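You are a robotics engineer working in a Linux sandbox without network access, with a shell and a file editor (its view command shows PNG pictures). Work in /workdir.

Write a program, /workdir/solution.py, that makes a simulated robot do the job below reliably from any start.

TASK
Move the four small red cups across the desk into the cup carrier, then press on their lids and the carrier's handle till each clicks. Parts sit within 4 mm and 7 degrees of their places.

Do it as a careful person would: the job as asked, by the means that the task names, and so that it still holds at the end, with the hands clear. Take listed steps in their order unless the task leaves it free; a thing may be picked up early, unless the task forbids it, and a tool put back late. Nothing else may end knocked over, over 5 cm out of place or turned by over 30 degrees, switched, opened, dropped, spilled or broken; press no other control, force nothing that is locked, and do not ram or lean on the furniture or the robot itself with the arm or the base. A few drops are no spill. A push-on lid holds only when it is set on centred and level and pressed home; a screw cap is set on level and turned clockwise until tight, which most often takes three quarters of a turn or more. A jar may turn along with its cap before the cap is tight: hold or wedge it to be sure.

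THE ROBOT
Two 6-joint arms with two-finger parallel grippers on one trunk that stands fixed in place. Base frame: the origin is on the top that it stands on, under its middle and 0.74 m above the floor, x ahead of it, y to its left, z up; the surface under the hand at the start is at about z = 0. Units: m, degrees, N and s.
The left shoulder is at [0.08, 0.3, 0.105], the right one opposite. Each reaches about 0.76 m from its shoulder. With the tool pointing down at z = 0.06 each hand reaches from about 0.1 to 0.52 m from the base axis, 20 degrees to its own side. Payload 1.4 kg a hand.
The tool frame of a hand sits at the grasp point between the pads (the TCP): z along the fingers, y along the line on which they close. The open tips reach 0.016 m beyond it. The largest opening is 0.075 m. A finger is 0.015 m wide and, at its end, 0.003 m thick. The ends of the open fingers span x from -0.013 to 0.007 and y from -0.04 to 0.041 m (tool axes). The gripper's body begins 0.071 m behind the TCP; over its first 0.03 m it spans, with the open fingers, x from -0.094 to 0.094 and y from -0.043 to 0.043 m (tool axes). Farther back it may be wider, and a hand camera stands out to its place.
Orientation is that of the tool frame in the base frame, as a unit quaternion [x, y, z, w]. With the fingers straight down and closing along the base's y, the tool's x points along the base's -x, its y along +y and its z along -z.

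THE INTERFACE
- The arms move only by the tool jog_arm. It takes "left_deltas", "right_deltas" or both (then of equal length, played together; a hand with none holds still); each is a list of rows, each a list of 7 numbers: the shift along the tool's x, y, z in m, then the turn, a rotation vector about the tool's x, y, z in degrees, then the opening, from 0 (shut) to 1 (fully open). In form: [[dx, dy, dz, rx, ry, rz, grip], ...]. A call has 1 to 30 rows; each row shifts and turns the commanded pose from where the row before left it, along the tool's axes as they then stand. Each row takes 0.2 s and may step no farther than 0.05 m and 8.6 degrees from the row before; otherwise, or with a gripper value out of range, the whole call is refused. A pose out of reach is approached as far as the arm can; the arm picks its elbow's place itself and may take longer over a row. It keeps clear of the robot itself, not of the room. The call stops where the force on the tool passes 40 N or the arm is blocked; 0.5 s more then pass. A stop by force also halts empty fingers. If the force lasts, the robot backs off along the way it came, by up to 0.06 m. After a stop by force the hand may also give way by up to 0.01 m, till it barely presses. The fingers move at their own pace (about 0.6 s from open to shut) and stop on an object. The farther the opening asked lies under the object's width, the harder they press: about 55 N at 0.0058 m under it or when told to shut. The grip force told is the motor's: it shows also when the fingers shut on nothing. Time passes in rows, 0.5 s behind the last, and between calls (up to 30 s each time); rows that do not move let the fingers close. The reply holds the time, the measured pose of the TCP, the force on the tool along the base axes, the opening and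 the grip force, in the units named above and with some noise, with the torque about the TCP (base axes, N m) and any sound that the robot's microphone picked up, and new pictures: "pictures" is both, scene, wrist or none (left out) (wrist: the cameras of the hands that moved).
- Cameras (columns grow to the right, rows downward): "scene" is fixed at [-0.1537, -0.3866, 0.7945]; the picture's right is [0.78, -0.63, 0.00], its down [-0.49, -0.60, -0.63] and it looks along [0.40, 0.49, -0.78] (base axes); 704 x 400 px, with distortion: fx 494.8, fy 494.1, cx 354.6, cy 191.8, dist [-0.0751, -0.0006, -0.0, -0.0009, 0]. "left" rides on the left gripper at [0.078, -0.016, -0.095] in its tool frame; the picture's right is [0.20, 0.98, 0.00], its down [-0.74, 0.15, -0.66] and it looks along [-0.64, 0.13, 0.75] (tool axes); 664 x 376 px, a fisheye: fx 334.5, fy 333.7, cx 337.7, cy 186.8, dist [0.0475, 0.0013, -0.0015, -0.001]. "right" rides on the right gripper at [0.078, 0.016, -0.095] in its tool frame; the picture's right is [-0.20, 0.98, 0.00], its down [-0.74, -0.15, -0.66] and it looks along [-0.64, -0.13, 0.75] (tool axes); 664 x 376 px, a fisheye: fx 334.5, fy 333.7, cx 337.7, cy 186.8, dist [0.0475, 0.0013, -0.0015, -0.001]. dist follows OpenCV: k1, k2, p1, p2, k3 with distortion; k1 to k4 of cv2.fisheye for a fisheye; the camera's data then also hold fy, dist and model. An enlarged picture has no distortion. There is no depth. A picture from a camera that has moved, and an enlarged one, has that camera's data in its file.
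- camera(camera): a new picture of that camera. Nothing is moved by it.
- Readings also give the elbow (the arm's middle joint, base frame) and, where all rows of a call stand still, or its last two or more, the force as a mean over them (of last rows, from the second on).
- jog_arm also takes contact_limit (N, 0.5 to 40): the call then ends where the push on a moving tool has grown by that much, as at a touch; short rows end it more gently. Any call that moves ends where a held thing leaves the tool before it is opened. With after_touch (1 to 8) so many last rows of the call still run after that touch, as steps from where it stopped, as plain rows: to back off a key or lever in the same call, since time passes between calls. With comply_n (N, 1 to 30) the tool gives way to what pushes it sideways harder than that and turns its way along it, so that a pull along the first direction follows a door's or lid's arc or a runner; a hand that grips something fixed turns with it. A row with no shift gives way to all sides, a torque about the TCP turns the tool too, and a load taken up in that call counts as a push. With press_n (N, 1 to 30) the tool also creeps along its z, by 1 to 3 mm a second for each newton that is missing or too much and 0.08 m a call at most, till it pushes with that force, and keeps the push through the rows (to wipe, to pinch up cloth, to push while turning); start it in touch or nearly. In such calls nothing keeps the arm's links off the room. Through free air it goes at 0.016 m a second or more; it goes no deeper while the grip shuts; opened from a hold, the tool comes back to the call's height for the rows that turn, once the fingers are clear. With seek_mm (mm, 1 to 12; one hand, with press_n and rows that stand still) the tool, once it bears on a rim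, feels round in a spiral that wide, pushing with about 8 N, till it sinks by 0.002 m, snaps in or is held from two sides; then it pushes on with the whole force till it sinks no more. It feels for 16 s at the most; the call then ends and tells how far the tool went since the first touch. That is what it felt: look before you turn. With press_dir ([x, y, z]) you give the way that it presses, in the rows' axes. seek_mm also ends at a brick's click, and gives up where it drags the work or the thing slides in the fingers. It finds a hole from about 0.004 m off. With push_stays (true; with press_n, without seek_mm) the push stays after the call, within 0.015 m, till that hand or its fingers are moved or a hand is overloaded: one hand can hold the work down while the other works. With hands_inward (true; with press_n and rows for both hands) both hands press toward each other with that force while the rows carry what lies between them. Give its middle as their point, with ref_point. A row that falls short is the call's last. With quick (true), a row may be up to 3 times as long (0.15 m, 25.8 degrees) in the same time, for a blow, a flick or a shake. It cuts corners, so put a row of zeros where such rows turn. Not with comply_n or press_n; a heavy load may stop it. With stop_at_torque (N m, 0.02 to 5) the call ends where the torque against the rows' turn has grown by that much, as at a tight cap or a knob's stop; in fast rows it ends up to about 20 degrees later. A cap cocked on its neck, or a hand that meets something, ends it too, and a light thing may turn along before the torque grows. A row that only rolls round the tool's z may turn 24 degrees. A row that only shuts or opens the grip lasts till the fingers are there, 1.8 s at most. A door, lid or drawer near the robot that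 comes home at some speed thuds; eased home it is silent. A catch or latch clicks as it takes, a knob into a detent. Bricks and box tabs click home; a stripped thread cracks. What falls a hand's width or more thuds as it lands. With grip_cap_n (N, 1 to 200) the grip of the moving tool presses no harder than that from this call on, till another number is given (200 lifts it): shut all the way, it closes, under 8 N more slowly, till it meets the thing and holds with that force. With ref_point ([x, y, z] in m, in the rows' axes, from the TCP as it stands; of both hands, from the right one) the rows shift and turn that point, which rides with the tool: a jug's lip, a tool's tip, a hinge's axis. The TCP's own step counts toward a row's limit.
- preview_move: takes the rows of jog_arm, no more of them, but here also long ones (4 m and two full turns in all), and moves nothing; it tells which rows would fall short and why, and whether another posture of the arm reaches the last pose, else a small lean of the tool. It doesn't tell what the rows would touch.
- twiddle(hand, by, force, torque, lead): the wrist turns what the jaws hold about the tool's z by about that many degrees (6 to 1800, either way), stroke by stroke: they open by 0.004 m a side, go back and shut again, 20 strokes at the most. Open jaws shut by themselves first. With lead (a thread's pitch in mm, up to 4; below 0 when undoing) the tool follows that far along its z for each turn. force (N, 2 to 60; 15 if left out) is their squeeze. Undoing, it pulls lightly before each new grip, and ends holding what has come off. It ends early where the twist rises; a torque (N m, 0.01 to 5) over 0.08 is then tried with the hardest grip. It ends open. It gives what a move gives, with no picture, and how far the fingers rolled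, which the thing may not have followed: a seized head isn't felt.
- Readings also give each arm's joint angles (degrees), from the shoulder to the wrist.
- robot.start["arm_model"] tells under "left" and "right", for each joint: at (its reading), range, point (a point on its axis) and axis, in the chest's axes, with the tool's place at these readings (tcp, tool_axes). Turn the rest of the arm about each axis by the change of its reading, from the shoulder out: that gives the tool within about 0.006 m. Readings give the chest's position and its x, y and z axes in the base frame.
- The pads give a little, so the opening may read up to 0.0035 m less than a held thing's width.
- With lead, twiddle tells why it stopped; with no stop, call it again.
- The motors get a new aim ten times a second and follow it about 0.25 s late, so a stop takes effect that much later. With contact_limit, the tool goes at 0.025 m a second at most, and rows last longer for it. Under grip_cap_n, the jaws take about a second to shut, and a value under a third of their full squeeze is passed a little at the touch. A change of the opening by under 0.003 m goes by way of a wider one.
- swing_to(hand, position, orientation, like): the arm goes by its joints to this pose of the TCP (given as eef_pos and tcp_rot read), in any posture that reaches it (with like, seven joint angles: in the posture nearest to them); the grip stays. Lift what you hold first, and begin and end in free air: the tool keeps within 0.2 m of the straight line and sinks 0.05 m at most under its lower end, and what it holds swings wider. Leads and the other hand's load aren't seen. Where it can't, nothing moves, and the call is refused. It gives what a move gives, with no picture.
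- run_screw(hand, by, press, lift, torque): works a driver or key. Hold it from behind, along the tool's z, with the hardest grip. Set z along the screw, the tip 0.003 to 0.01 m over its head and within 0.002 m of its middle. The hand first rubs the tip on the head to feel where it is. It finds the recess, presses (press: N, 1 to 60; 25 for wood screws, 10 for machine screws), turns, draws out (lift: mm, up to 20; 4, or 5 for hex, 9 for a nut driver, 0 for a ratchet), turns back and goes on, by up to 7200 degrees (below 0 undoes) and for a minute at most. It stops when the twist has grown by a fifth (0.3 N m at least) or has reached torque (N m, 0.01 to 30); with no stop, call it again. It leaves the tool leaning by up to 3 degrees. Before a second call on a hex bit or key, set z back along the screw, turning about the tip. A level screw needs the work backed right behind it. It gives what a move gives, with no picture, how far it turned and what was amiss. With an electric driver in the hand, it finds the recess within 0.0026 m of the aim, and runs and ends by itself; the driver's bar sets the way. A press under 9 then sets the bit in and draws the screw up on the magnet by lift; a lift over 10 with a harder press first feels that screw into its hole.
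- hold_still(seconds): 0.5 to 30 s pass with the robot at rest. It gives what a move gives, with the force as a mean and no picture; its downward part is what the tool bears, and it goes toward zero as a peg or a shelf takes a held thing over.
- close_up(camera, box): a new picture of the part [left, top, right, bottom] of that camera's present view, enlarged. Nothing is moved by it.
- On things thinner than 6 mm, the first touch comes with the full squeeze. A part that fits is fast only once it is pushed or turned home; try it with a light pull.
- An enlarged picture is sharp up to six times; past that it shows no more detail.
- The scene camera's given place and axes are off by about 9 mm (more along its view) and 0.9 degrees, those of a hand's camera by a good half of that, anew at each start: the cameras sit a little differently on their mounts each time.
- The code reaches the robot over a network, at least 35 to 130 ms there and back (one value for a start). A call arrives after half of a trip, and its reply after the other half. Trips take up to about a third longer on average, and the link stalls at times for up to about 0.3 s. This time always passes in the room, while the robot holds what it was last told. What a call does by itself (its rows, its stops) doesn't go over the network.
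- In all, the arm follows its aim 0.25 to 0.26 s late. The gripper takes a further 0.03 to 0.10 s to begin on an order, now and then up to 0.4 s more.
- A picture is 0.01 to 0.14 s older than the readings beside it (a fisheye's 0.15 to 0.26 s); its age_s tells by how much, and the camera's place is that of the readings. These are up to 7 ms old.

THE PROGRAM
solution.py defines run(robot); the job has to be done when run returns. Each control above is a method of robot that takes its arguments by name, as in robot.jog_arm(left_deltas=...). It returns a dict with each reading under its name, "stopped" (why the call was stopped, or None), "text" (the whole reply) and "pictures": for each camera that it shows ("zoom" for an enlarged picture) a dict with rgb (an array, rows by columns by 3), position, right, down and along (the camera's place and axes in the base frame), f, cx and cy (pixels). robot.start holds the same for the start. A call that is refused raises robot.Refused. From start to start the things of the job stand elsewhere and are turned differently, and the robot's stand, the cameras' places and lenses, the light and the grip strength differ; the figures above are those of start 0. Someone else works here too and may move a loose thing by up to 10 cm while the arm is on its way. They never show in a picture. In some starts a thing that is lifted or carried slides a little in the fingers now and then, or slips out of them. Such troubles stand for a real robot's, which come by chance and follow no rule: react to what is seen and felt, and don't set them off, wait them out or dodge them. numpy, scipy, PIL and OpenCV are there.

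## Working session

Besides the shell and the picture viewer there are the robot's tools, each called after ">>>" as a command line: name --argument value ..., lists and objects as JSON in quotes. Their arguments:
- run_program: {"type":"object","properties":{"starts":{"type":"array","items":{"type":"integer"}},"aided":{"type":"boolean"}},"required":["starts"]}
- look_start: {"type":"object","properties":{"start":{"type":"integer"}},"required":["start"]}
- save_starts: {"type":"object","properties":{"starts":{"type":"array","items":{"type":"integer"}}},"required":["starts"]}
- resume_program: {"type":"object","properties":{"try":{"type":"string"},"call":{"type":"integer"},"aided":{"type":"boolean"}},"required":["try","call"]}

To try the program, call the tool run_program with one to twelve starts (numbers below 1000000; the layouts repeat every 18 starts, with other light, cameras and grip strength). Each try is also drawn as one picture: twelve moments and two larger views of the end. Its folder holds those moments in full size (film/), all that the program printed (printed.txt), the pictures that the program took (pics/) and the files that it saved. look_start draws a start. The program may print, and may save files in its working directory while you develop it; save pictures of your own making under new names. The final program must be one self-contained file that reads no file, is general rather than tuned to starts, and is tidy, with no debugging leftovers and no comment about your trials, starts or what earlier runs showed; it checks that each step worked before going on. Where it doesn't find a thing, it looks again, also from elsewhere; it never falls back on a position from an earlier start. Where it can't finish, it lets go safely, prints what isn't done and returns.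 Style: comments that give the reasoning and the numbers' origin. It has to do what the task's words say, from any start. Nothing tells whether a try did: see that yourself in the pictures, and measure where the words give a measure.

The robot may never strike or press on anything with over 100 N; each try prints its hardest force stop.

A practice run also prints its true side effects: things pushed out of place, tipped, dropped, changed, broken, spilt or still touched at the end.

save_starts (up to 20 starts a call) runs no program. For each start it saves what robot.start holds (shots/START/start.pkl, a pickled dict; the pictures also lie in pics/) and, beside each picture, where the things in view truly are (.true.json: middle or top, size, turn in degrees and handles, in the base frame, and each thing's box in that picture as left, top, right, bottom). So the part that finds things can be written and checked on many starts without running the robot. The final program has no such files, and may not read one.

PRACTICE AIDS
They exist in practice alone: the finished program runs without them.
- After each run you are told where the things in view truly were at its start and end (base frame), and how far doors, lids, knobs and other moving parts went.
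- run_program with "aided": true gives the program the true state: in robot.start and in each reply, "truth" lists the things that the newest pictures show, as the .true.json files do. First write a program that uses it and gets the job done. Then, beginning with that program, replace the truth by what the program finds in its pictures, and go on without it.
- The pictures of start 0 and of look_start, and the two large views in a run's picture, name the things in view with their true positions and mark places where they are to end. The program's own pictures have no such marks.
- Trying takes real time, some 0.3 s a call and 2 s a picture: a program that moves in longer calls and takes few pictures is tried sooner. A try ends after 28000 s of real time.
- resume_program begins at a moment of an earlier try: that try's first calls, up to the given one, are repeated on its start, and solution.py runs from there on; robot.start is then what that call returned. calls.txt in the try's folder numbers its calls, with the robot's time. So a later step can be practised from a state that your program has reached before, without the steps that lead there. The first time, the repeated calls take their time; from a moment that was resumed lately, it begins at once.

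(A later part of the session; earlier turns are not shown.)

>>> run_program --starts '[1055,1142,1045,1046,1047,1048,1050,1051,1053,1056,1058,1059]'

```text
start 1055: the program ran to its end; ended at 522 s after 323 calls; force stops 0; side effects: none; picture: runs/041_start1055/film.png
truly, at the start (base frame, m): small red cup middle [0.491, 0.328, 0.048], turned -64.0 degrees; small red cup middle [0.438, 0.192, 0.048], turned -120.0 degrees; small red cup middle [0.339, 0.238, 0.048], turned 99.0 degrees; small red cup middle [0.241, 0.271, 0.048], turned 177.0 degrees; small black lid middle [0.492, -0.196, 0.018], turned 5.0 degrees; small black lid middle [0.379, -0.184, 0.018], turned -5.0 degrees; small black lid middle [0.275, -0.103, 0.018], turned -90.0 degrees; small black lid middle [0.187, -0.192, 0.013], turned -130.0 degrees; carrier handle middle [0.465, 0.045, 0.071], turned -90.0 degrees; display module middle [0.43, -0.305, 0.022], turned -90.0 degrees; driver module middle [0.36, -0.281, 0.024], turned -90.0 degrees; driver module middle [0.36, -0.334, 0.024], turned -90.0 degrees; encoder knob middle [0.43, -0.38, 0.028], turned -90.0 degrees; plug-in relay middle [0.29, -0.3, 0.033], turned -90.0 degrees; driver module middle [0.36, -0.387, 0.024], turned -90.0 degrees; plug-in relay middle [0.29, -0.375, 0.033], turned -90.0 degrees
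truly, at the end (base frame, m): small red cup middle [0.283, 0.088, 0.051], turned -113.0 degrees; small red cup middle [0.282, 0.002, 0.051], turned -156.0 degrees; small red cup middle [0.368, 0.088, 0.051], turned 79.0 degrees; small red cup middle [0.368, 0.002, 0.051], turned 128.0 degrees; small black lid middle [0.368, 0.002, 0.092], turned 38.0 degrees; small black lid middle [0.282, 0.002, 0.092], turned 27.0 degrees; small black lid middle [0.368, 0.088, 0.092], turned -61.0 degrees; small black lid middle [0.283, 0.088, 0.092], turned -63.0 degrees; carrier handle middle [0.325, 0.045, 0.088], turned -90.0 degrees; plug-in relay middle [0.29, -0.375, 0.033], turned -90.0 degrees; plug-in relay middle [0.29, -0.3, 0.033], turned -90.0 degrees; driver module middle [0.36, -0.387, 0.024], turned -90.0 degrees; driver module middle [0.36, -0.334, 0.024], turned -90.0 degrees; driver module middle [0.36, -0.281, 0.024], turned -90.0 degrees; encoder knob middle [0.43, -0.38, 0.028], turned -90.0 degrees; display module middle [0.43, -0.305, 0.022], turned -90.0 degrees
Trying again: the cup did not go home.
Done: the four cups are in the carrier, and their lids and the handle have clicked home.

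start 1142: the program ran to its end; ended at 471 s after 282 calls; force stops 0; side effects: none; picture: runs/041_start1142/film.png
truly, at the start (base frame, m): small red cup middle [0.423, 0.297, 0.048], turned 116.0 degrees; small red cup middle [0.369, 0.211, 0.048], turned 76.0 degrees; small red cup middle [0.248, 0.323, 0.048], turned -149.0 degrees; small red cup middle [0.161, 0.207, 0.048], turned -68.0 degrees; small black lid middle [0.34, -0.1, 0.018], turned -90.0 degrees; small black lid middle [0.261, -0.21, 0.018], turned -176.0 degrees; small black lid middle [0.172, -0.156, 0.018], turned -109.0 degrees; small black lid middle [0.439, -0.038, 0.018], turned -91.0 degrees; carrier handle middle [0.415, 0.045, 0.071], turned -90.0 degrees; display module middle [0.38, -0.305, 0.022], turned -90.0 degrees; encoder knob middle [0.38, -0.38, 0.028], turned -90.0 degrees; driver module middle [0.31, -0.281, 0.024], turned -90.0 degrees; driver module middle [0.31, -0.334, 0.024], turned -90.0 degrees; driver module middle [0.31, -0.387, 0.024], turned -90.0 degrees; plug-in relay middle [0.24, -0.3, 0.033], turned -90.0 degrees; plug-in relay middle [0.24, -0.375, 0.033], turned -90.0 degrees
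truly, at the end (base frame, m): small red cup middle [0.232, 0.088, 0.051], turned 68.0 degrees; small red cup middle [0.318, 0.088, 0.051], turned 54.0 degrees; small red cup middle [0.318, 0.002, 0.051], turned 156.0 degrees; small red cup middle [0.232, 0.002, 0.051], turned -115.0 degrees; small black lid middle [0.232, 0.002, 0.092], turned -39.0 degrees; small black lid middle [0.318, 0.002, 0.092], turned 164.0 degrees; small black lid middle [0.318, 0.088, 0.092], turned -72.0 degrees; small black lid middle [0.232, 0.088, 0.092], turned -79.0 degrees; carrier handle middle [0.275, 0.045, 0.088], turned -91.0 degrees; plug-in relay middle [0.24, -0.375, 0.033], turned -90.0 degrees; driver module middle [0.31, -0.387, 0.024], turned -90.0 degrees; plug-in relay middle [0.24, -0.3, 0.033], turned -90.0 degrees; driver module middle [0.31, -0.334, 0.024], turned -90.0 degrees; encoder knob middle [0.38, -0.38, 0.028], turned -90.0 degrees; driver module middle [0.31, -0.281, 0.024], turned -90.0 degrees; display module middle [0.38, -0.305, 0.022], turned -90.0 degrees
Done: the four cups are in the carrier, and their lids and the handle have clicked home.

start 1045: the program ran to its end; ended at 495 s after 306 calls; force stops 0; side effects: none; picture: runs/041_start1045/film.png
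truly, at the start (base frame, m): small red cup middle [0.483, 0.39, 0.048], turned 53.0 degrees; small red cup middle [0.314, 0.326, 0.048], turned -1.0 degrees; small red cup middle [0.235, 0.315, 0.048], turned -154.0 degrees; small red cup middle [0.315, 0.256, 0.048], turned 180.0 degrees; small black lid middle [0.39, -0.05, 0.018], turned -90.0 degrees; small black lid middle [0.437, -0.14, 0.018], turned -132.0 degrees; small black lid middle [0.275, -0.053, 0.018], turned -90.0 degrees; small black lid middle [0.268, -0.146, 0.018], turned -90.0 degrees; carrier handle middle [0.465, 0.095, 0.071], turned -90.0 degrees; driver module middle [0.36, -0.284, 0.024], turned -90.0 degrees; encoder knob middle [0.43, -0.33, 0.028], turned -90.0 degrees; display module middle [0.43, -0.255, 0.022], turned -90.0 degrees; driver module middle [0.36, -0.337, 0.024], turned -90.0 degrees; driver module middle [0.36, -0.231, 0.024], turned -90.0 degrees; plug-in relay middle [0.29, -0.325, 0.033], turned -90.0 degrees; plug-in relay middle [0.29, -0.25, 0.033], turned -90.0 degrees
truly, at the end (base frame, m): small red cup middle [0.283, 0.137, 0.051], turned 5.0 degrees; small red cup middle [0.283, 0.052, 0.051], turned -56.0 degrees; small red cup middle [0.369, 0.052, 0.051], turned 148.0 degrees; small red cup middle [0.369, 0.137, 0.051], turned -152.0 degrees; small black lid middle [0.369, 0.052, 0.092], turned -115.0 degrees; small black lid middle [0.283, 0.052, 0.092], turned -95.0 degrees; small black lid middle [0.369, 0.137, 0.092], turned -58.0 degrees; small black lid middle [0.283, 0.137, 0.092], turned -61.0 degrees; carrier handle middle [0.325, 0.095, 0.088], turned -90.0 degrees; plug-in relay middle [0.29, -0.325, 0.033], turned -90.0 degrees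; driver module middle [0.36, -0.337, 0.024], turned -90.0 degrees; plug-in relay middle [0.29, -0.25, 0.033], turned -90.0 degrees; driver module middle [0.36, -0.284, 0.024], turned -90.0 degrees; controller main board middle [0.35, -0.505, 0.027], turned -90.0 degrees; controller kit board middle [0.36, -0.505, 0.01], turned -90.0 degrees; encoder knob middle [0.43, -0.33, 0.028], turned -90.0 degrees
Trying again: a cup is not where it was.
Done: the four cups are in the carrier, and their lids and the handle have clicked home.

start 1046: the program ran to its end; ended at 486 s after 301 calls; force stops 0; side effects: none; picture: runs/041_start1046/film.png
truly, at the start (base frame, m): small red cup middle [0.23, 0.302, 0.048], turned 142.0 degrees; small red cup middle [0.438, 0.242, 0.048], turned -120.0 degrees; small red cup middle [0.498, 0.38, 0.048], turned 60.0 degrees; small red cup middle [0.334, 0.246, 0.048], turned -95.0 degrees; small black lid middle [0.445, -0.131, 0.018], turned -56.0 degrees; small black lid middle [0.123, 0.027, 0.008], turned -56.0 degrees; small black lid middle [0.275, -0.053, 0.018], turned -90.0 degrees; small black lid middle [0.268, -0.146, 0.018], turned -90.0 degrees; carrier handle middle [0.465, 0.095, 0.071], turned -90.0 degrees; driver module middle [0.36, -0.284, 0.024], turned -90.0 degrees; encoder knob middle [0.43, -0.33, 0.028], turned -90.0 degrees; display module middle [0.43, -0.255, 0.022], turned -90.0 degrees; driver module middle [0.36, -0.337, 0.024], turned -90.0 degrees; driver module middle [0.36, -0.231, 0.024], turned -90.0 degrees; plug-in relay middle [0.29, -0.325, 0.033], turned -90.0 degrees; plug-in relay middle [0.29, -0.25, 0.033], turned -90.0 degrees
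truly, at the end (base frame, m): small red cup middle [0.368, 0.052, 0.051], turned 72.0 degrees; small red cup middle [0.282, 0.052, 0.051], turned -157.0 degrees; small red cup middle [0.283, 0.138, 0.051], turned 12.0 degrees; small red cup middle [0.368, 0.138, 0.051], turned -110.0 degrees; small black lid middle [0.282, 0.052, 0.092], turned -57.0 degrees; small black lid middle [0.368, 0.138, 0.092], turned 7.0 degrees; small black lid middle [0.283, 0.138, 0.092], turned -69.0 degrees; small black lid middle [0.368, 0.052, 0.092], turned -64.0 degrees; carrier handle middle [0.325, 0.095, 0.088], turned -90.0 degrees; plug-in relay middle [0.29, -0.325, 0.033], turned -90.0 degrees; driver module middle [0.36, -0.337, 0.024], turned -90.0 degrees; plug-in relay middle [0.29, -0.25, 0.033], turned -90.0 degrees; driver module middle [0.36, -0.284, 0.024], turned -90.0 degrees; controller main board middle [0.35, -0.505, 0.027], turned -90.0 degrees; controller kit board middle [0.36, -0.505, 0.01], turned -90.0 degrees; encoder knob middle [0.43, -0.33, 0.028], turned -90.0 degrees
Trying again: a lid is not where it was.
Done: the four cups are in the carrier, and their lids and the handle have clicked home.

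start 1047: the program ran to its end; ended at 396 s after 270 calls; force stops 0; side effects: none; picture: runs/041_start1047/film.png
truly, at the start (base frame, m): small red cup middle [0.381, 0.361, 0.048], turned -9.0 degrees; small red cup middle [0.438, 0.242, 0.048], turned -120.0 degrees; small red cup middle [0.251, 0.321, 0.048], turned 137.0 degrees; small red cup middle [0.334, 0.246, 0.048], turned -95.0 degrees; small black lid middle [0.39, -0.05, 0.018], turned -90.0 degrees; small black lid middle [0.385, -0.144, 0.018], turned -90.0 degrees; small black lid middle [0.273, -0.136, 0.018], turned 68.0 degrees; small black lid middle [0.128, -0.031, 0.008], turned 87.0 degrees; carrier handle middle [0.465, 0.095, 0.071], turned -90.0 degrees; driver module middle [0.36, -0.284, 0.024], turned -90.0 degrees; encoder knob middle [0.43, -0.33, 0.028], turned -90.0 degrees; display module middle [0.43, -0.255, 0.022], turned -90.0 degrees; driver module middle [0.36, -0.337, 0.024], turned -90.0 degrees; driver module middle [0.36, -0.231, 0.024], turned -90.0 degrees; plug-in relay middle [0.29, -0.325, 0.033], turned -90.0 degrees; plug-in relay middle [0.29, -0.25, 0.033], turned -90.0 degrees
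truly, at the end (base frame, m): small red cup middle [0.283, 0.052, 0.051], turned -66.0 degrees; small red cup middle [0.282, 0.138, 0.051], turned -148.0 degrees; small red cup middle [0.368, 0.052, 0.051], turned 93.0 degrees; small red cup middle [0.368, 0.138, 0.051], turned -112.0 degrees; small black lid middle [0.368, 0.052, 0.092], turned -113.0 degrees; small black lid middle [0.283, 0.052, 0.092], turned -83.0 degrees; small black lid middle [0.282, 0.138, 0.092], turned 94.0 degrees; small black lid middle [0.368, 0.138, 0.092], turned 138.0 degrees; carrier handle middle [0.325, 0.095, 0.088], turned -90.0 degrees; plug-in relay middle [0.29, -0.325, 0.033], turned -90.0 degrees; driver module middle [0.36, -0.337, 0.024], turned -90.0 degrees; plug-in relay middle [0.29, -0.25, 0.033], turned -90.0 degrees; driver module middle [0.36, -0.284, 0.024], turned -90.0 degrees; controller main board middle [0.35, -0.505, 0.027], turned -90.0 degrees; controller kit board middle [0.36, -0.505, 0.01], turned -90.0 degrees; encoder knob middle [0.43, -0.33, 0.028], turned -90.0 degrees
Done: the four cups are in the carrier, and their lids and the handle have clicked home.

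start 1048: the program ran to its end; ended at 481 s after 293 calls; force stops 0; side effects: none; picture: runs/041_start1048/film.png
truly, at the start (base frame, m): small red cup middle [0.455, 0.33, 0.048], turned -90.0 degrees; small red cup middle [0.438, 0.242, 0.048], turned -120.0 degrees; small red cup middle [0.241, 0.306, 0.048], turned 25.0 degrees; small red cup middle [0.336, 0.366, 0.048], turned -33.0 degrees; small black lid middle [0.39, -0.05, 0.018], turned -90.0 degrees; small black lid middle [0.439, -0.145, 0.018], turned 43.0 degrees; small black lid middle [0.275, -0.053, 0.018], turned -90.0 degrees; small black lid middle [0.296, -0.143, 0.018], turned 88.0 degrees; carrier handle middle [0.465, 0.095, 0.071], turned -90.0 degrees; driver module middle [0.36, -0.284, 0.024], turned -90.0 degrees; encoder knob middle [0.43, -0.33, 0.028], turned -90.0 degrees; display module middle [0.43, -0.255, 0.022], turned -90.0 degrees; driver module middle [0.36, -0.337, 0.024], turned -90.0 degrees; driver module middle [0.36, -0.231, 0.024], turned -90.0 degrees; plug-in relay middle [0.29, -0.325, 0.033], turned -90.0 degrees; plug-in relay middle [0.29, -0.25, 0.033], turned -90.0 degrees
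truly, at the end (base frame, m): small red cup middle [0.283, 0.052, 0.051], turned -154.0 degrees; small red cup middle [0.283, 0.138, 0.051], turned -146.0 degrees; small red cup middle [0.369, 0.052, 0.051], turned -36.0 degrees; small red cup middle [0.368, 0.138, 0.051], turned -74.0 degrees; small black lid middle [0.369, 0.052, 0.092], turned -115.0 degrees; small black lid middle [0.283, 0.052, 0.092], turned 78.0 degrees; small black lid middle [0.368, 0.138, 0.092], turned -57.0 degrees; small black lid middle [0.283, 0.138, 0.092], turned 116.0 degrees; carrier handle middle [0.325, 0.095, 0.088], turned -90.0 degrees; plug-in relay middle [0.29, -0.325, 0.033], turned -90.0 degrees; driver module middle [0.36, -0.337, 0.024], turned -90.0 degrees; plug-in relay middle [0.29, -0.25, 0.033], turned -90.0 degrees; controller main board middle [0.35, -0.505, 0.027], turned -90.0 degrees; driver module middle [0.36, -0.284, 0.024], turned -90.0 degrees; controller kit board middle [0.36, -0.505, 0.01], turned -90.0 degrees; encoder knob middle [0.43, -0.33, 0.028], turned -90.0 degrees
Done: the four cups are in the carrier, and their lids and the handle have clicked home.

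start 1050: the program ran to its end; ended at 483 s after 300 calls; force stops 0; side effects: none; picture: runs/041_start1050/film.png
truly, at the start (base frame, m): small red cup middle [0.479, 0.36, 0.048], turned -72.0 degrees; small red cup middle [0.375, 0.362, 0.048], turned 180.0 degrees; small red cup middle [0.296, 0.391, 0.048], turned 23.0 degrees; small red cup middle [0.251, 0.299, 0.048], turned 49.0 degrees; small black lid middle [0.39, -0.05, 0.018], turned -90.0 degrees; small black lid middle [0.385, -0.144, 0.018], turned -90.0 degrees; small black lid middle [0.153, -0.138, 0.008], turned 106.0 degrees; small black lid middle [0.293, -0.152, 0.018], turned 85.0 degrees; carrier handle middle [0.465, 0.095, 0.071], turned -90.0 degrees; driver module middle [0.36, -0.284, 0.024], turned -90.0 degrees; encoder knob middle [0.43, -0.33, 0.028], turned -90.0 degrees; display module middle [0.43, -0.255, 0.022], turned -90.0 degrees; driver module middle [0.36, -0.337, 0.024], turned -90.0 degrees; driver module middle [0.36, -0.231, 0.024], turned -90.0 degrees; plug-in relay middle [0.29, -0.325, 0.033], turned -90.0 degrees; plug-in relay middle [0.29, -0.25, 0.033], turned -90.0 degrees
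truly, at the end (base frame, m): small red cup middle [0.282, 0.138, 0.051], turned -116.0 degrees; small red cup middle [0.282, 0.052, 0.051], turned 120.0 degrees; small red cup middle [0.368, 0.138, 0.051], turned -26.0 degrees; small red cup middle [0.369, 0.052, 0.051], turned 11.0 degrees; small black lid middle [0.282, 0.138, 0.092], turned -94.0 degrees; small black lid middle [0.282, 0.052, 0.092], turned -57.0 degrees; small black lid middle [0.368, 0.138, 0.092], turned 155.0 degrees; small black lid middle [0.369, 0.052, 0.092], turned 109.0 degrees; carrier handle middle [0.325, 0.095, 0.088], turned -90.0 degrees; plug-in relay middle [0.29, -0.325, 0.033], turned -90.0 degrees; driver module middle [0.36, -0.337, 0.024], turned -90.0 degrees; plug-in relay middle [0.29, -0.25, 0.033], turned -90.0 degrees; driver module middle [0.36, -0.284, 0.024], turned -90.0 degrees; controller main board middle [0.35, -0.505, 0.027], turned -90.0 degrees; controller kit board middle [0.36, -0.505, 0.01], turned -90.0 degrees; encoder knob middle [0.43, -0.33, 0.028], turned -90.0 degrees
Done: the four cups are in the carrier, and their lids and the handle have clicked home.

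start 1051: the program ran to its end; ended at 464 s after 295 calls; force stops 0; side effects: none; picture: runs/041_start1051/film.png
truly, at the start (base frame, m): small red cup middle [0.363, 0.336, 0.048], turned -158.0 degrees; small red cup middle [0.488, 0.198, 0.048], turned -92.0 degrees; small red cup middle [0.262, 0.333, 0.048], turned 15.0 degrees; small red cup middle [0.473, 0.299, 0.048], turned -71.0 degrees; small black lid middle [0.445, -0.149, 0.018], turned -121.0 degrees; small black lid middle [0.141, -0.085, 0.008], turned -72.0 degrees; small black lid middle [0.275, -0.053, 0.018], turned -90.0 degrees; small black lid middle [0.268, -0.146, 0.018], turned -90.0 degrees; carrier handle middle [0.465, 0.095, 0.071], turned -90.0 degrees; encoder knob middle [0.43, -0.33, 0.028], turned -90.0 degrees; driver module middle [0.36, -0.284, 0.024], turned -90.0 degrees; display module middle [0.43, -0.255, 0.022], turned -90.0 degrees; driver module middle [0.36, -0.337, 0.024], turned -90.0 degrees; driver module middle [0.36, -0.231, 0.024], turned -90.0 degrees; plug-in relay middle [0.29, -0.325, 0.033], turned -90.0 degrees; plug-in relay middle [0.29, -0.25, 0.033], turned -90.0 degrees
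truly, at the end (base frame, m): small red cup middle [0.369, 0.138, 0.051], turned 166.0 degrees; small red cup middle [0.283, 0.138, 0.051], turned -116.0 degrees; small red cup middle [0.368, 0.052, 0.051], turned -34.0 degrees; small red cup middle [0.282, 0.052, 0.051], turned -121.0 degrees; small black lid middle [0.282, 0.052, 0.092], turned -114.0 degrees; small black lid middle [0.369, 0.138, 0.092], turned -22.0 degrees; small black lid middle [0.283, 0.138, 0.092], turned -66.0 degrees; small black lid middle [0.368, 0.052, 0.092], turned -65.0 degrees; carrier handle middle [0.325, 0.095, 0.088], turned -91.0 degrees; plug-in relay middle [0.29, -0.325, 0.033], turned -90.0 degrees; driver module middle [0.36, -0.337, 0.024], turned -90.0 degrees; plug-in relay middle [0.29, -0.25, 0.033], turned -90.0 degrees; driver module middle [0.36, -0.284, 0.024], turned -90.0 degrees; controller main board middle [0.35, -0.505, 0.027], turned -90.0 degrees; controller kit board middle [0.36, -0.505, 0.01], turned -90.0 degrees; encoder knob middle [0.43, -0.33, 0.028], turned -90.0 degrees
Done: the four cups are in the carrier, and their lids and the handle have clicked home.

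start 1053: the program ran to its end; ended at 446 s after 278 calls; force stops 0; side effects: none; picture: runs/041_start1053/film.png
truly, at the start (base frame, m): small red cup middle [0.497, 0.367, 0.048], turned -100.0 degrees; small red cup middle [0.438, 0.242, 0.048], turned -120.0 degrees; small red cup middle [0.328, 0.374, 0.048], turned -54.0 degrees; small red cup middle [0.241, 0.269, 0.048], turned 89.0 degrees; small black lid middle [0.39, -0.05, 0.018], turned -90.0 degrees; small black lid middle [0.435, -0.139, 0.018], turned -17.0 degrees; small black lid middle [0.275, -0.053, 0.018], turned -90.0 degrees; small black lid middle [0.121, -0.119, 0.008], turned -150.0 degrees; carrier handle middle [0.465, 0.095, 0.071], turned -90.0 degrees; driver module middle [0.36, -0.284, 0.024], turned -90.0 degrees; encoder knob middle [0.43, -0.33, 0.028], turned -90.0 degrees; display module middle [0.43, -0.255, 0.022], turned -90.0 degrees; driver module middle [0.36, -0.337, 0.024], turned -90.0 degrees; driver module middle [0.36, -0.231, 0.024], turned -90.0 degrees; plug-in relay middle [0.29, -0.325, 0.033], turned -90.0 degrees; plug-in relay middle [0.29, -0.25, 0.033], turned -90.0 degrees
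truly, at the end (base frame, m): small red cup middle [0.282, 0.138, 0.051], turned -145.0 degrees; small red cup middle [0.283, 0.052, 0.051], turned -159.0 degrees; small red cup middle [0.368, 0.138, 0.051], turned -97.0 degrees; small red cup middle [0.369, 0.052, 0.051], turned 45.0 degrees; small black lid middle [0.282, 0.138, 0.092], turned -94.0 degrees; small black lid middle [0.283, 0.052, 0.092], turned 19.0 degrees; small black lid middle [0.368, 0.138, 0.092], turned -58.0 degrees; small black lid middle [0.369, 0.052, 0.092], turned -107.0 degrees; carrier handle middle [0.325, 0.095, 0.088], turned -90.0 degrees; plug-in relay middle [0.29, -0.325, 0.033], turned -90.0 degrees; driver module middle [0.36, -0.337, 0.024], turned -90.0 degrees; plug-in relay middle [0.29, -0.25, 0.033], turned -90.0 degrees; driver module middle [0.36, -0.284, 0.024], turned -90.0 degrees; controller main board middle [0.35, -0.505, 0.027], turned -90.0 degrees; controller kit board middle [0.36, -0.505, 0.01], turned -90.0 degrees; encoder knob middle [0.43, -0.33, 0.028], turned -90.0 degrees
Done: the four cups are in the carrier, and their lids and the handle have clicked home.

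start 1056: the program ran to its end; ended at 555 s after 341 calls; force stops 0; side effects: none; picture: runs/041_start1056/film.png
truly, at the start (base frame, m): small red cup middle [0.484, 0.334, 0.048], turned -88.0 degrees; small red cup middle [0.45, 0.247, 0.048], turned 123.0 degrees; small red cup middle [0.283, 0.334, 0.048], turned 5.0 degrees; small red cup middle [0.354, 0.245, 0.048], turned -8.0 degrees; small black lid middle [0.39, -0.1, 0.018], turned -90.0 degrees; small black lid middle [0.45, -0.186, 0.018], turned 18.0 degrees; small black lid middle [0.3, -0.171, 0.018], turned -81.0 degrees; small black lid middle [0.191, -0.127, 0.014], turned -74.0 degrees; carrier handle middle [0.465, 0.045, 0.071], turned -90.0 degrees; display module middle [0.43, -0.305, 0.022], turned -90.0 degrees; driver module middle [0.36, -0.281, 0.024], turned -90.0 degrees; driver module middle [0.36, -0.334, 0.024], turned -90.0 degrees; encoder knob middle [0.43, -0.38, 0.028], turned -90.0 degrees; plug-in relay middle [0.29, -0.3, 0.033], turned -90.0 degrees; driver module middle [0.36, -0.387, 0.024], turned -90.0 degrees; plug-in relay middle [0.29, -0.375, 0.033], turned -90.0 degrees
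truly, at the end (base frame, m): small red cup middle [0.283, 0.088, 0.051], turned -134.0 degrees; small red cup middle [0.283, 0.002, 0.051], turned 77.0 degrees; small red cup middle [0.369, 0.002, 0.051], turned -44.0 degrees; small red cup middle [0.369, 0.089, 0.051], turned -32.0 degrees; small black lid middle [0.369, 0.002, 0.092], turned -62.0 degrees; small black lid middle [0.283, 0.002, 0.092], turned 55.0 degrees; small black lid middle [0.283, 0.088, 0.092], turned -45.0 degrees; small black lid middle [0.369, 0.089, 0.092], turned -103.0 degrees; carrier handle middle [0.326, 0.045, 0.088], turned -90.0 degrees; plug-in relay middle [0.29, -0.375, 0.033], turned -90.0 degrees; plug-in relay middle [0.29, -0.3, 0.033], turned -90.0 degrees; driver module middle [0.36, -0.387, 0.024], turned -90.0 degrees; driver module middle [0.36, -0.334, 0.024], turned -90.0 degrees; driver module middle [0.36, -0.281, 0.024], turned -90.0 degrees; encoder knob middle [0.43, -0.38, 0.028], turned -90.0 degrees; controller main board middle [0.35, -0.555, 0.027], turned -90.0 degrees
Trying again: the lid did not go home.
Trying again: the lid did not go home.
Done: the four cups are in the carrier, and their lids and the handle have clicked home.

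start 1058: the program ran to its end; ended at 460 s after 276 calls; force stops 0; side effects: none; picture: runs/041_start1058/film.png
truly, at the start (base frame, m): small red cup middle [0.446, 0.32, 0.048], turned -31.0 degrees; small red cup middle [0.22, 0.311, 0.048], turned -136.0 degrees; small red cup middle [0.338, 0.332, 0.048], turned -28.0 degrees; small red cup middle [0.334, 0.246, 0.048], turned -95.0 degrees; small black lid middle [0.469, -0.072, 0.018], turned -91.0 degrees; small black lid middle [0.382, -0.076, 0.018], turned -90.0 degrees; small black lid middle [0.161, -0.136, 0.008], turned 100.0 degrees; small black lid middle [0.268, -0.146, 0.018], turned -90.0 degrees; carrier handle middle [0.465, 0.095, 0.071], turned -90.0 degrees; driver module middle [0.36, -0.284, 0.024], turned -90.0 degrees; encoder knob middle [0.43, -0.33, 0.028], turned -90.0 degrees; display module middle [0.43, -0.255, 0.022], turned -90.0 degrees; driver module middle [0.36, -0.337, 0.024], turned -90.0 degrees; driver module middle [0.36, -0.231, 0.024], turned -90.0 degrees; plug-in relay middle [0.29, -0.325, 0.033], turned -90.0 degrees; plug-in relay middle [0.29, -0.25, 0.033], turned -90.0 degrees
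truly, at the end (base frame, m): small red cup middle [0.282, 0.138, 0.051], turned -70.0 degrees; small red cup middle [0.368, 0.052, 0.051], turned 153.0 degrees; small red cup middle [0.282, 0.052, 0.051], turned -85.0 degrees; small red cup middle [0.368, 0.137, 0.051], turned -126.0 degrees; small black lid middle [0.282, 0.052, 0.092], turned -62.0 degrees; small black lid middle [0.368, 0.052, 0.092], turned -80.0 degrees; small black lid middle [0.368, 0.137, 0.092], turned 148.0 degrees; small black lid middle [0.282, 0.138, 0.092], turned -61.0 degrees; carrier handle middle [0.325, 0.095, 0.088], turned -90.0 degrees; plug-in relay middle [0.29, -0.325, 0.033], turned -90.0 degrees; driver module middle [0.36, -0.337, 0.024], turned -90.0 degrees; plug-in relay middle [0.29, -0.25, 0.033], turned -90.0 degrees; driver module middle [0.36, -0.284, 0.024], turned -90.0 degrees; controller main board middle [0.35, -0.505, 0.027], turned -90.0 degrees; controller kit board middle [0.36, -0.505, 0.01], turned -90.0 degrees; encoder knob middle [0.43, -0.33, 0.028], turned -90.0 degrees
Done: the four cups are in the carrier, and their lids and the handle have clicked home.

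start 1059: the program ran to its end; ended at 431 s after 282 calls; force stops 0; side effects: none; picture: runs/041_start1059/film.png
truly, at the start (base frame, m): small red cup middle [0.414, 0.401, 0.048], turned -124.0 degrees; small red cup middle [0.438, 0.292, 0.048], turned -120.0 degrees; small red cup middle [0.29, 0.397, 0.048], turned 179.0 degrees; small red cup middle [0.274, 0.305, 0.048], turned 172.0 degrees; small black lid middle [0.39, 0.0, 0.018], turned -90.0 degrees; small black lid middle [0.413, -0.104, 0.018], turned 94.0 degrees; small black lid middle [0.192, -0.023, 0.014], turned 99.0 degrees; small black lid middle [0.302, -0.087, 0.018], turned -109.0 degrees; carrier handle middle [0.465, 0.145, 0.071], turned -90.0 degrees; encoder knob middle [0.43, -0.28, 0.028], turned -90.0 degrees; driver module middle [0.36, -0.287, 0.024], turned -90.0 degrees; driver module middle [0.36, -0.234, 0.024], turned -90.0 degrees; display module middle [0.43, -0.205, 0.022], turned -90.0 degrees; plug-in relay middle [0.29, -0.275, 0.033], turned -90.0 degrees; driver module middle [0.36, -0.181, 0.024], turned -90.0 degrees; plug-in relay middle [0.29, -0.2, 0.033], turned -90.0 degrees
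truly, at the end (base frame, m): small red cup middle [0.28, 0.102, 0.051], turned -174.0 degrees; small red cup middle [0.282, 0.188, 0.051], turned -150.0 degrees; small red cup middle [0.368, 0.187, 0.051], turned 134.0 degrees; small red cup middle [0.366, 0.101, 0.051], turned 142.0 degrees; small black lid middle [0.282, 0.188, 0.092], turned -89.0 degrees; small black lid middle [0.28, 0.102, 0.092], turned 99.0 degrees; small black lid middle [0.366, 0.101, 0.092], turned 76.0 degrees; small black lid middle [0.368, 0.187, 0.092], turned -71.0 degrees; carrier handle middle [0.324, 0.145, 0.088], turned -91.0 degrees; plug-in relay middle [0.29, -0.275, 0.033], turned -90.0 degrees; controller main board middle [0.35, -0.455, 0.027], turned -90.0 degrees; controller kit board middle [0.36, -0.455, 0.01], turned -90.0 degrees; driver module middle [0.36, -0.287, 0.024], turned -90.0 degrees; plug-in relay middle [0.29, -0.2, 0.033], turned -90.0 degrees; driver module middle [0.36, -0.234, 0.024], turned -90.0 degrees; encoder knob middle [0.43, -0.28, 0.028], turned -90.0 degrees
Trying again: the cup did not go home.
Done: the four cups are in the carrier, and their lids and the handle have clicked home.
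```

```bash
cd /workdir/runs; cat > /workdir/dev/ctx.sh <<'E'
#!/bin/bash
# ctx.sh rundir pattern before after
f=$1/log.txt
for n in $(grep -n "!! .*$2" $f | cut -d: -f1); do echo "--- $1 line $n"; sed -n "1,$((n+60))p" $f | awk '/inspect/{k=$1; if(k==last){buf=$0; c++; next} else {if(c>0)print "   ..x" c buf; c=0; last=k; print; next}} {if(c>0)print "   ..x" c buf; c=0; if(NR=='$n')print "@@" $0; else print}' | grep -B$3 -A$4 '^@@' | cut -c1-185; done
E
chmod +x /workdir/dev/ctx.sh; grep -E 'carrier \[' 041_start1142/log.txt | awk '{for(i=1;i<=NF;i++) if($i=="yaw") printf "%s ", $(i+1)}' | cut -c1-400; echo; /workdir/dev/ctx.sh 041_start1055 'home' 14 14;  /workdir/dev/ctx.sh 041_start1059 'home' 14 3
```

```text
-3.3 86.6 86.8 88.8 89.4 89.8 90.0 91.1 90.0 89.9 90.1 90.1 90.1 89.7 89.8 89.9 89.8 89.9 89.8 90.0 90.1 90.1 90.1 90.2 90.0 89.9 89.8 89.8 90.1 89.6 90.0 89.9 89.8 89.8 88.1 88.0 89.5 89.2 90.0 89.4 89.8 89.9 89.5 89.4 89.2 89.4 89.5 89.5 89.8 89.8 89.8 89.9 90.1 89.8 89.7 89.8 90.1 89.8 

--- 041_start1055 line 210
   v93 inspect<align held0.907 [284.3,-0.2,73.1] d [-0.9,1.1,0.6] tilt [0.0,-0.1] yaw -53.2 sup 0.75/0.48 seen 0.67 sd [0.4,0.2,0.3]
   v93 track<align carrier [327.7,41.6,11.1] d [-1.3,-1.3,0.2] tilt [-0.2,-0.0] yaw 90.4 sup 0.87/0.55 seen 0.66 sd [0.3,0.1,0.2]
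#94 152.7 l move<settle n4 [278.5,4.0,116.7] F [1.4,-1.0,3.1] gap 49.4 8N  err [-1.5,1.7,-1.8] rot [0.7,0.3,-0.0] off [2.4,1.8,39.7]
#95 154.1 l nudge<settle n4 [278.6,3.8,116.4] F [-1.8,2.0,0.6] gap 49.4 7N  e 2.2 2.3 went [0.0,0.0,0.0,-0.1,0.0,0.0]
#96 155.5 l nudge<settle n4 [279.9,1.8,116.6] F [-1.5,2.5,0.7] gap 49.4 7N  e 2.0 2.2 went [-0.0,-0.0,0.0,-0.6,-0.1,0.1]
   v97 inspect<align held0.907 [284.7,-0.9,54.9] d [-0.7,0.7,0.6] tilt [-0.1,0.0] yaw -53.0 sup 0.87/0.57 seen 0.65 sd [0.2,0.2,0.3]
   v97 track<align carrier [328.5,41.8,10.5] d [0.8,0.3,-0.6] tilt [-0.3,0.0] yaw 90.4 sup 0.79/0.44 seen 0.65 sd [0.3,0.1,0.2]
#98 157.6 l move<lower n6 [282.9,1.2,105.9] F [0.7,-1.7,5.6] gap 49.4 7N  err [-0.1,-2.0,5.6] rot [-0.4,0.0,-0.2] off [-2.5,0.2,30.1]
   v99 inspect<lower held0.907 [286.2,-3.4,43.9] d [0.0,-0.1,-0.2] tilt [-0.6,0.2] yaw -53.1 sup 0.92/0.60 seen 0.56 sd [0.4,0.2,0.4]
   v99 track<lower carrier [328.2,41.4,10.7] d [-0.3,-0.5,0.2] tilt [-0.4,0.0] yaw 90.1 sup 0.77/0.43 seen 0.65 sd [0.3,0.1,0.2]
#100 159.7 l move<lower n6 [282.0,2.6,76.1] F [-0.2,-0.6,4.1] gap 48.9 5N  err [0.8,-0.1,-3.2] rot [0.2,0.1,-0.0] off [0.2,-0.7,-0.2]
   v101 inspect<lower held0.907 [288.3,-2.8,20.2] d [1.8,-1.7,6.1] tilt [-1.0,0.3] yaw -53.1 sup 0.40/0.26 seen 0.50 sd [2.1,1.2,1.5]
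   ..x35   v101 inspect<lower held0.907 [294.0,-10.5,27.8] d [-0.7,0.5,-0.0] tilt [-8.1,-6.1] yaw -53.0 sup 0.54/0.29 seen 0.44 sd [1.5,0.9,0.9]
   v101 track<lower carrier [327.8,41.5,10.8] d [-0.4,0.1,0.1] tilt [-0.3,0.3] yaw 90.4 sup 0.80/0.53 seen 0.60 sd [0.2,0.1,0.2]
@@!! the cup did not go home put<work
#102 163.3 l recover<persist n4 [282.2,2.4,75.7] F [-0.2,0.9,3.2] gap 48.9 4N 
#103 165.5 l move<recover n8 [283.9,0.6,125.6] F [-0.6,0.4,-4.0] gap 48.9 4N  err [1.3,-1.7,-1.0] rot [-0.4,-0.3,-0.0]
   v104 track<recover carrier [328.0,41.5,11.2] d [0.2,0.0,0.4] tilt [-0.3,-0.1] yaw 90.5 sup 0.79/0.44 seen 0.68 sd [0.3,0.1,0.2]
#105 167.4 l move<go n5 [279.7,2.9,124.3] F [-5.2,8.2,-5.3] gap 48.9 5N  err [0.2,-1.3,0.7] rot [-0.1,-0.1,0.4]
   v106 inspect<align held0.907 [281.6,-4.0,78.7] d [-4.1,-1.6,4.3] tilt [-1.1,1.3] yaw -52.8 sup 0.31/0.16 seen 0.57 sd [2.3,0.5,1.4]
   ..x35   v106 inspect<align held0.907 [273.2,10.0,85.9] d [-0.1,-0.0,0.0] tilt [3.0,3.3] yaw -52.7 sup 0.76/0.47 seen 0.54 sd [0.2,0.2,0.3]
   v106 track<align carrier [326.1,43.5,10.7] d [-1.9,1.9,-0.6] tilt [-0.1,0.1] yaw 90.4 sup 0.91/0.58 seen 0.63 sd [0.3,0.1,0.2]
#107 171.4 l move<settle n6 [285.3,-4.0,94.2] F [5.9,-7.0,2.0] gap 48.9 4N  err [-2.3,-0.4,-1.3] rot [0.4,0.6,0.0] off [-0.1,2.8,40.3]
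#108 172.8 l nudge<settle n4 [287.4,-3.7,93.9] F [3.9,-5.7,0.4] gap 48.9 4N  e 2.0 2.1 went [-0.0,-0.1,0.2,-0.5,0.6,-0.1]
   v109 inspect<align held0.907 [282.6,1.5,55.2] d [-0.9,0.9,0.6] tilt [0.5,0.5] yaw -52.5 sup 0.62/0.42 seen 0.55 sd [0.2,0.2,0.4]
--- 041_start1059 line 205
#88 145.6 l move<go n22 [282.0,104.7,136.3] F [-3.7,4.1,-2.9] gap 49.5 9N  err [-0.7,-1.4,1.9] rot [-0.5,-0.1,-1.1]
   v89 inspect<align held0.944 [284.8,100.0,73.1] d [2.4,1.9,-3.1] tilt [-0.2,-1.3] yaw -43.0 sup 0.71/0.44 seen 0.68 sd [0.3,0.2,0.3]
   v89 track<align carrier [327.1,144.0,12.1] d [0.8,0.5,0.2] tilt [-0.5,0.2] yaw 90.3 sup 0.90/0.57 seen 0.62 sd [0.3,0.1,0.2]
#90 147.3 l move<settle n4 [284.1,110.2,121.9] F [-0.8,-1.2,2.2] gap 49.5 10N  err [0.3,2.9,0.9] rot [0.9,-0.9,0.8] off [4.0,-1.3,42.5]
#91 148.7 l nudge<settle n4 [283.6,107.5,119.4] F [-1.5,-0.1,2.7] gap 49.5 9N  e 3.0 3.2 went [-0.3,0.6,-0.0,-0.3,-1.5,-0.4]
   v92 inspect<align held0.944 [283.9,100.9,56.2] d [0.0,-0.0,-0.0] tilt [-0.2,0.3] yaw -42.6 sup 0.78/0.41 seen 0.68 sd [0.3,0.2,0.3]
   v92 track<align carrier [326.7,143.2,12.0] d [-0.4,-0.8,-0.1] tilt [-0.6,0.4] yaw 90.2 sup 0.84/0.53 seen 0.61 sd [0.3,0.1,0.2]
#93 150.9 l move<lower n6 [288.4,105.3,103.8] F [2.0,-2.7,5.4] gap 49.5 9N  err [5.0,-1.8,-0.0] rot [-0.5,-1.0,0.1] off [-2.4,-6.2,24.6]
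   v94 inspect<lower held0.944 [284.5,101.2,40.4] d [-5.7,3.9,-0.2] tilt [2.8,4.6] yaw -42.6 sup 0.78/0.49 seen 0.59 sd [0.6,0.3,0.5]
   v94 track<lower carrier [326.5,142.8,12.1] d [-0.2,-0.4,0.1] tilt [-0.6,0.5] yaw 90.3 sup 0.82/0.49 seen 0.58 sd [0.3,0.1,0.2]
#95 153.2 l move<lower n6 [277.7,109.5,83.2] F [5.7,-2.2,2.5] gap 49.5 9N  err [-4.2,2.7,0.8] rot [0.7,1.2,0.3] off [3.6,5.7,3.7]
   v96 inspect<lower held0.944 [280.3,101.3,24.5] d [2.0,-1.4,4.3] tilt [0.2,1.7] yaw -42.3 sup 0.36/0.15 seen 0.52 sd [1.7,0.7,1.4]
   ..x35   v96 inspect<lower held0.944 [289.3,94.1,22.0] d [0.0,0.2,0.0] tilt [-7.1,-7.4] yaw -41.8 sup 0.89/0.53 seen 0.54 sd [0.7,0.4,0.4]
   v96 track<lower carrier [326.9,142.2,12.2] d [0.4,-0.6,0.0] tilt [-0.6,0.6] yaw 90.4 sup 0.86/0.54 seen 0.61 sd [0.3,0.1,0.2]
@@!! the cup did not go home put<work
#97 156.5 l recover<persist n4 [277.6,109.4,83.0] F [4.7,-3.1,2.0] gap 49.5 8N 
#98 158.8 l move<recover n8 [277.6,111.2,138.7] F [-2.6,3.0,-3.7] gap 49.5 9N  err [-1.1,1.7,-2.5] rot [0.2,-0.0,-0.0]
   v99 track<recover carrier [324.3,141.9,11.7] d [-2.5,-0.3,-0.5] tilt [-0.6,0.4] yaw 89.4 sup 0.86/0.55 seen 0.63 sd [0.3,0.1,0.2]
```

```bash
cd /workdir/runs; /workdir/dev/ctx.sh 041_start1056 'home' 13 2
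```

```text
--- 041_start1056 line 360
#196 334.9 r nudge<settle n4 [361.4,18.5,125.2] F [4.4,4.6,0.9] gap 60.2 27N  head pan, tilt: [19.7, 59.8] e 1.4 1.7 went [0.2,-0.4,0.1,-0.1,0.2,0.4]
#197 336.2 r nudge<settle n4 [363.6,19.1,126.5] F [5.7,5.4,2.2] gap 60.2 27N  head pan, tilt: [19.7, 59.8] e 1.8 1.8 went [0.0,-0.1,-0.0,-0.4,0.4,-0.0]
   v198 track<align carrier [330.7,46.2,11.5] d [-0.7,-0.0,0.8] tilt [0.1,0.1] yaw 89.6 sup 0.79/0.54 seen 0.56 sd [0.1,0.2,0.2]
#199 338.0 r nudge<settle n4 [364.0,18.9,126.5] F [6.8,6.6,2.4] gap 60.2 27N  head pan, tilt: [19.7, 59.8] e 1.9 2.5 went [0.0,-0.2,0.3,-0.2,0.0,0.0]
#200 339.4 r nudge<settle n4 [362.1,16.2,118.8] F [5.5,5.0,1.6] gap 60.2 28N  head pan, tilt: [19.7, 59.8] e 2.1 2.8 went [0.0,0.1,1.4,-0.5,0.3,0.1]
#201 340.7 r nudge<settle n4 [361.1,17.9,119.1] F [5.3,3.7,0.7] gap 60.2 28N  head pan, tilt: [19.7, 59.8] e 2.7 2.7 went [0.3,-0.1,0.2,-0.3,0.0,-0.0]
#202 342.1 r nudge<settle n4 [362.6,17.9,121.2] F [5.6,4.7,0.6] gap 60.2 27N  head pan, tilt: [19.7, 59.8] e 2.3 2.4 went [-0.0,-0.2,-0.1,-0.2,0.4,-0.0]
   v203 track<align carrier [330.5,46.0,11.6] d [-0.2,-0.2,0.1] tilt [-0.1,0.1] yaw 89.6 sup 0.83/0.55 seen 0.51 sd [0.1,0.2,0.2]
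#204 343.9 r move<press n5 [364.5,19.4,115.2] F [-0.7,0.1,2.5] gap 60.2 27N  head pan, tilt: [19.7, 59.8] err [0.3,2.7,4.9] rot [0.7,-0.9,0.1] off [2.9,-0.6,4.9]
#205 345.1 r move<press n3 [365.5,18.8,111.6] F [0.9,1.7,7.7] gap 60.2 27N  head pan, tilt: [19.7, 59.8] err [1.2,2.2,9.3] rot [0.7,-0.9,-0.1] off [2.4,-1.5,1.4]
#206 346.5 r move<press n4 [365.6,19.0,110.8] F [0.8,1.8,11.1] gap 60.2 27N  head pan, tilt: [19.7, 59.8] err [1.3,2.4,15.9] rot [1.1,-1.2,-0.1] off [2.8,-1.7,-0.0]
#207 348.1 r move<press n5 [365.6,18.8,110.3] F [1.8,2.2,14.8] gap 60.2 27N  head pan, tilt: [19.7, 59.8] err [1.3,2.4,25.0] rot [1.9,-2.0,-0.0] off [3.1,-2.0,-0.9]
#208 349.0 r move<press n2 [365.7,18.7,112.0] F [-4.4,-2.2,2.0] gap 60.2 26N  head pan, tilt: [19.7, 59.8] err [0.0,0.0,1.5] rot [0.2,-0.1,0.0] off [3.2,-2.1,0.7]
@@!! the lid did not go home put<work
#209 350.4 r recover<persist n4 [365.7,18.7,112.1] F [-4.2,-2.7,2.2] gap 60.2 27N  head pan, tilt: [19.7, 59.8]
#210 352.2 r move<recover n6 [365.8,17.9,145.6] F [-7.2,-6.8,-4.1] gap 60.2 26N  head pan, tilt: [19.7, 59.8] err [-0.0,-0.5,-1.4] rot [0.2,-0.3,0.1] off [2.7,-2.1,34.6]
--- 041_start1056 line 449
   v267 inspect<align held1.000 [286.6,86.5,123.1] d [-0.2,-0.3,-0.2] tilt [-1.5,1.1] yaw 60.2 sup 0.90/0.79 seen 0.75 sd [0.4,0.1,0.5]
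   v267 track<align carrier [328.8,45.0,11.9] d [0.1,0.3,1.8] tilt [0.1,0.6] yaw 90.3 sup 0.74/0.43 seen 0.63 sd [0.3,0.2,0.2]
#268 449.1 r move<settle n5 [271.3,106.8,125.8] F [5.6,9.4,4.6] gap 60.2 26N  head pan, tilt: [19.7, 59.8] err [0.3,2.4,-2.0] rot [-0.3,0.1,0.2] off [2.3,-0.3,14.0]
#269 450.4 r nudge<settle n4 [269.7,104.4,127.9] F [4.8,9.3,3.6] gap 60.2 27N  head pan, tilt: [19.7, 59.8] e 1.7 1.8 went [0.0,-1.3,1.5,-0.7,0.0,0.1]
   v270 track<align carrier [330.5,47.1,12.3] d [1.7,2.1,0.4] tilt [0.1,-0.1] yaw 90.0 sup 0.75/0.36 seen 0.60 sd [0.2,0.2,0.2]
#271 452.1 r nudge<settle n4 [272.0,108.6,123.7] F [4.4,8.8,2.3] gap 60.2 26N  head pan, tilt: [19.7, 59.8] e 3.6 3.9 went [0.1,-0.2,1.4,-2.3,0.1,-0.1]
#272 453.5 r nudge<settle n4 [271.0,106.1,124.8] F [5.7,10.3,3.5] gap 60.2 27N  head pan, tilt: [19.7, 59.8] e 3.0 3.1 went [-0.0,-0.7,0.8,-0.1,-0.2,-0.8]
   v273 track<align carrier [330.3,47.4,12.5] d [-0.2,0.3,0.2] tilt [0.2,-0.1] yaw 90.0 sup 0.76/0.36 seen 0.59 sd [0.2,0.2,0.2]
#274 455.4 r move<press n5 [273.0,108.4,118.4] F [1.0,2.0,3.5] gap 60.2 27N  head pan, tilt: [19.7, 59.8] err [1.1,1.9,6.0] rot [1.1,-0.4,0.2] off [2.4,-1.3,6.0]
#275 456.8 r move<press n4 [272.0,108.8,114.3] F [0.0,-1.7,4.2] gap 60.1 27N  head pan, tilt: [19.7, 59.8] err [0.2,2.3,9.7] rot [1.3,-0.5,0.1] off [2.8,-0.4,1.8]
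#276 458.2 r move<press n4 [272.3,109.3,113.7] F [1.9,0.4,7.2] gap 60.1 27N  head pan, tilt: [19.7, 59.8] err [0.4,2.8,17.0] rot [1.7,-0.8,0.0] off [3.5,-0.7,1.1]
#277 459.8 r move<press n5 [273.0,110.1,112.0] F [0.7,2.3,12.9] gap 60.1 26N  head pan, tilt: [19.7, 59.8] err [1.0,3.7,24.8] rot [2.8,-1.4,0.1] off [4.8,-1.6,-1.0]
#278 460.8 r move<press n2 [273.2,110.0,113.7] F [0.8,0.5,4.2] gap 60.1 26N  head pan, tilt: [19.7, 59.8] err [0.2,-0.1,1.6] rot [0.3,-0.2,-0.0] off [4.9,-1.8,0.6]
@@!! the lid did not go home put<work
#279 462.1 r recover<persist n4 [273.1,110.0,113.8] F [0.8,1.1,4.5] gap 60.1 26N  head pan, tilt: [19.7, 59.8]
#280 463.9 r move<recover n6 [272.5,107.8,149.3] F [-4.5,-10.1,-5.3] gap 60.1 26N  head pan, tilt: [19.7, 59.8] err [-0.9,-1.9,0.5] rot [0.1,-0.1,0.1] off [3.2,-1.1,36.5]
```

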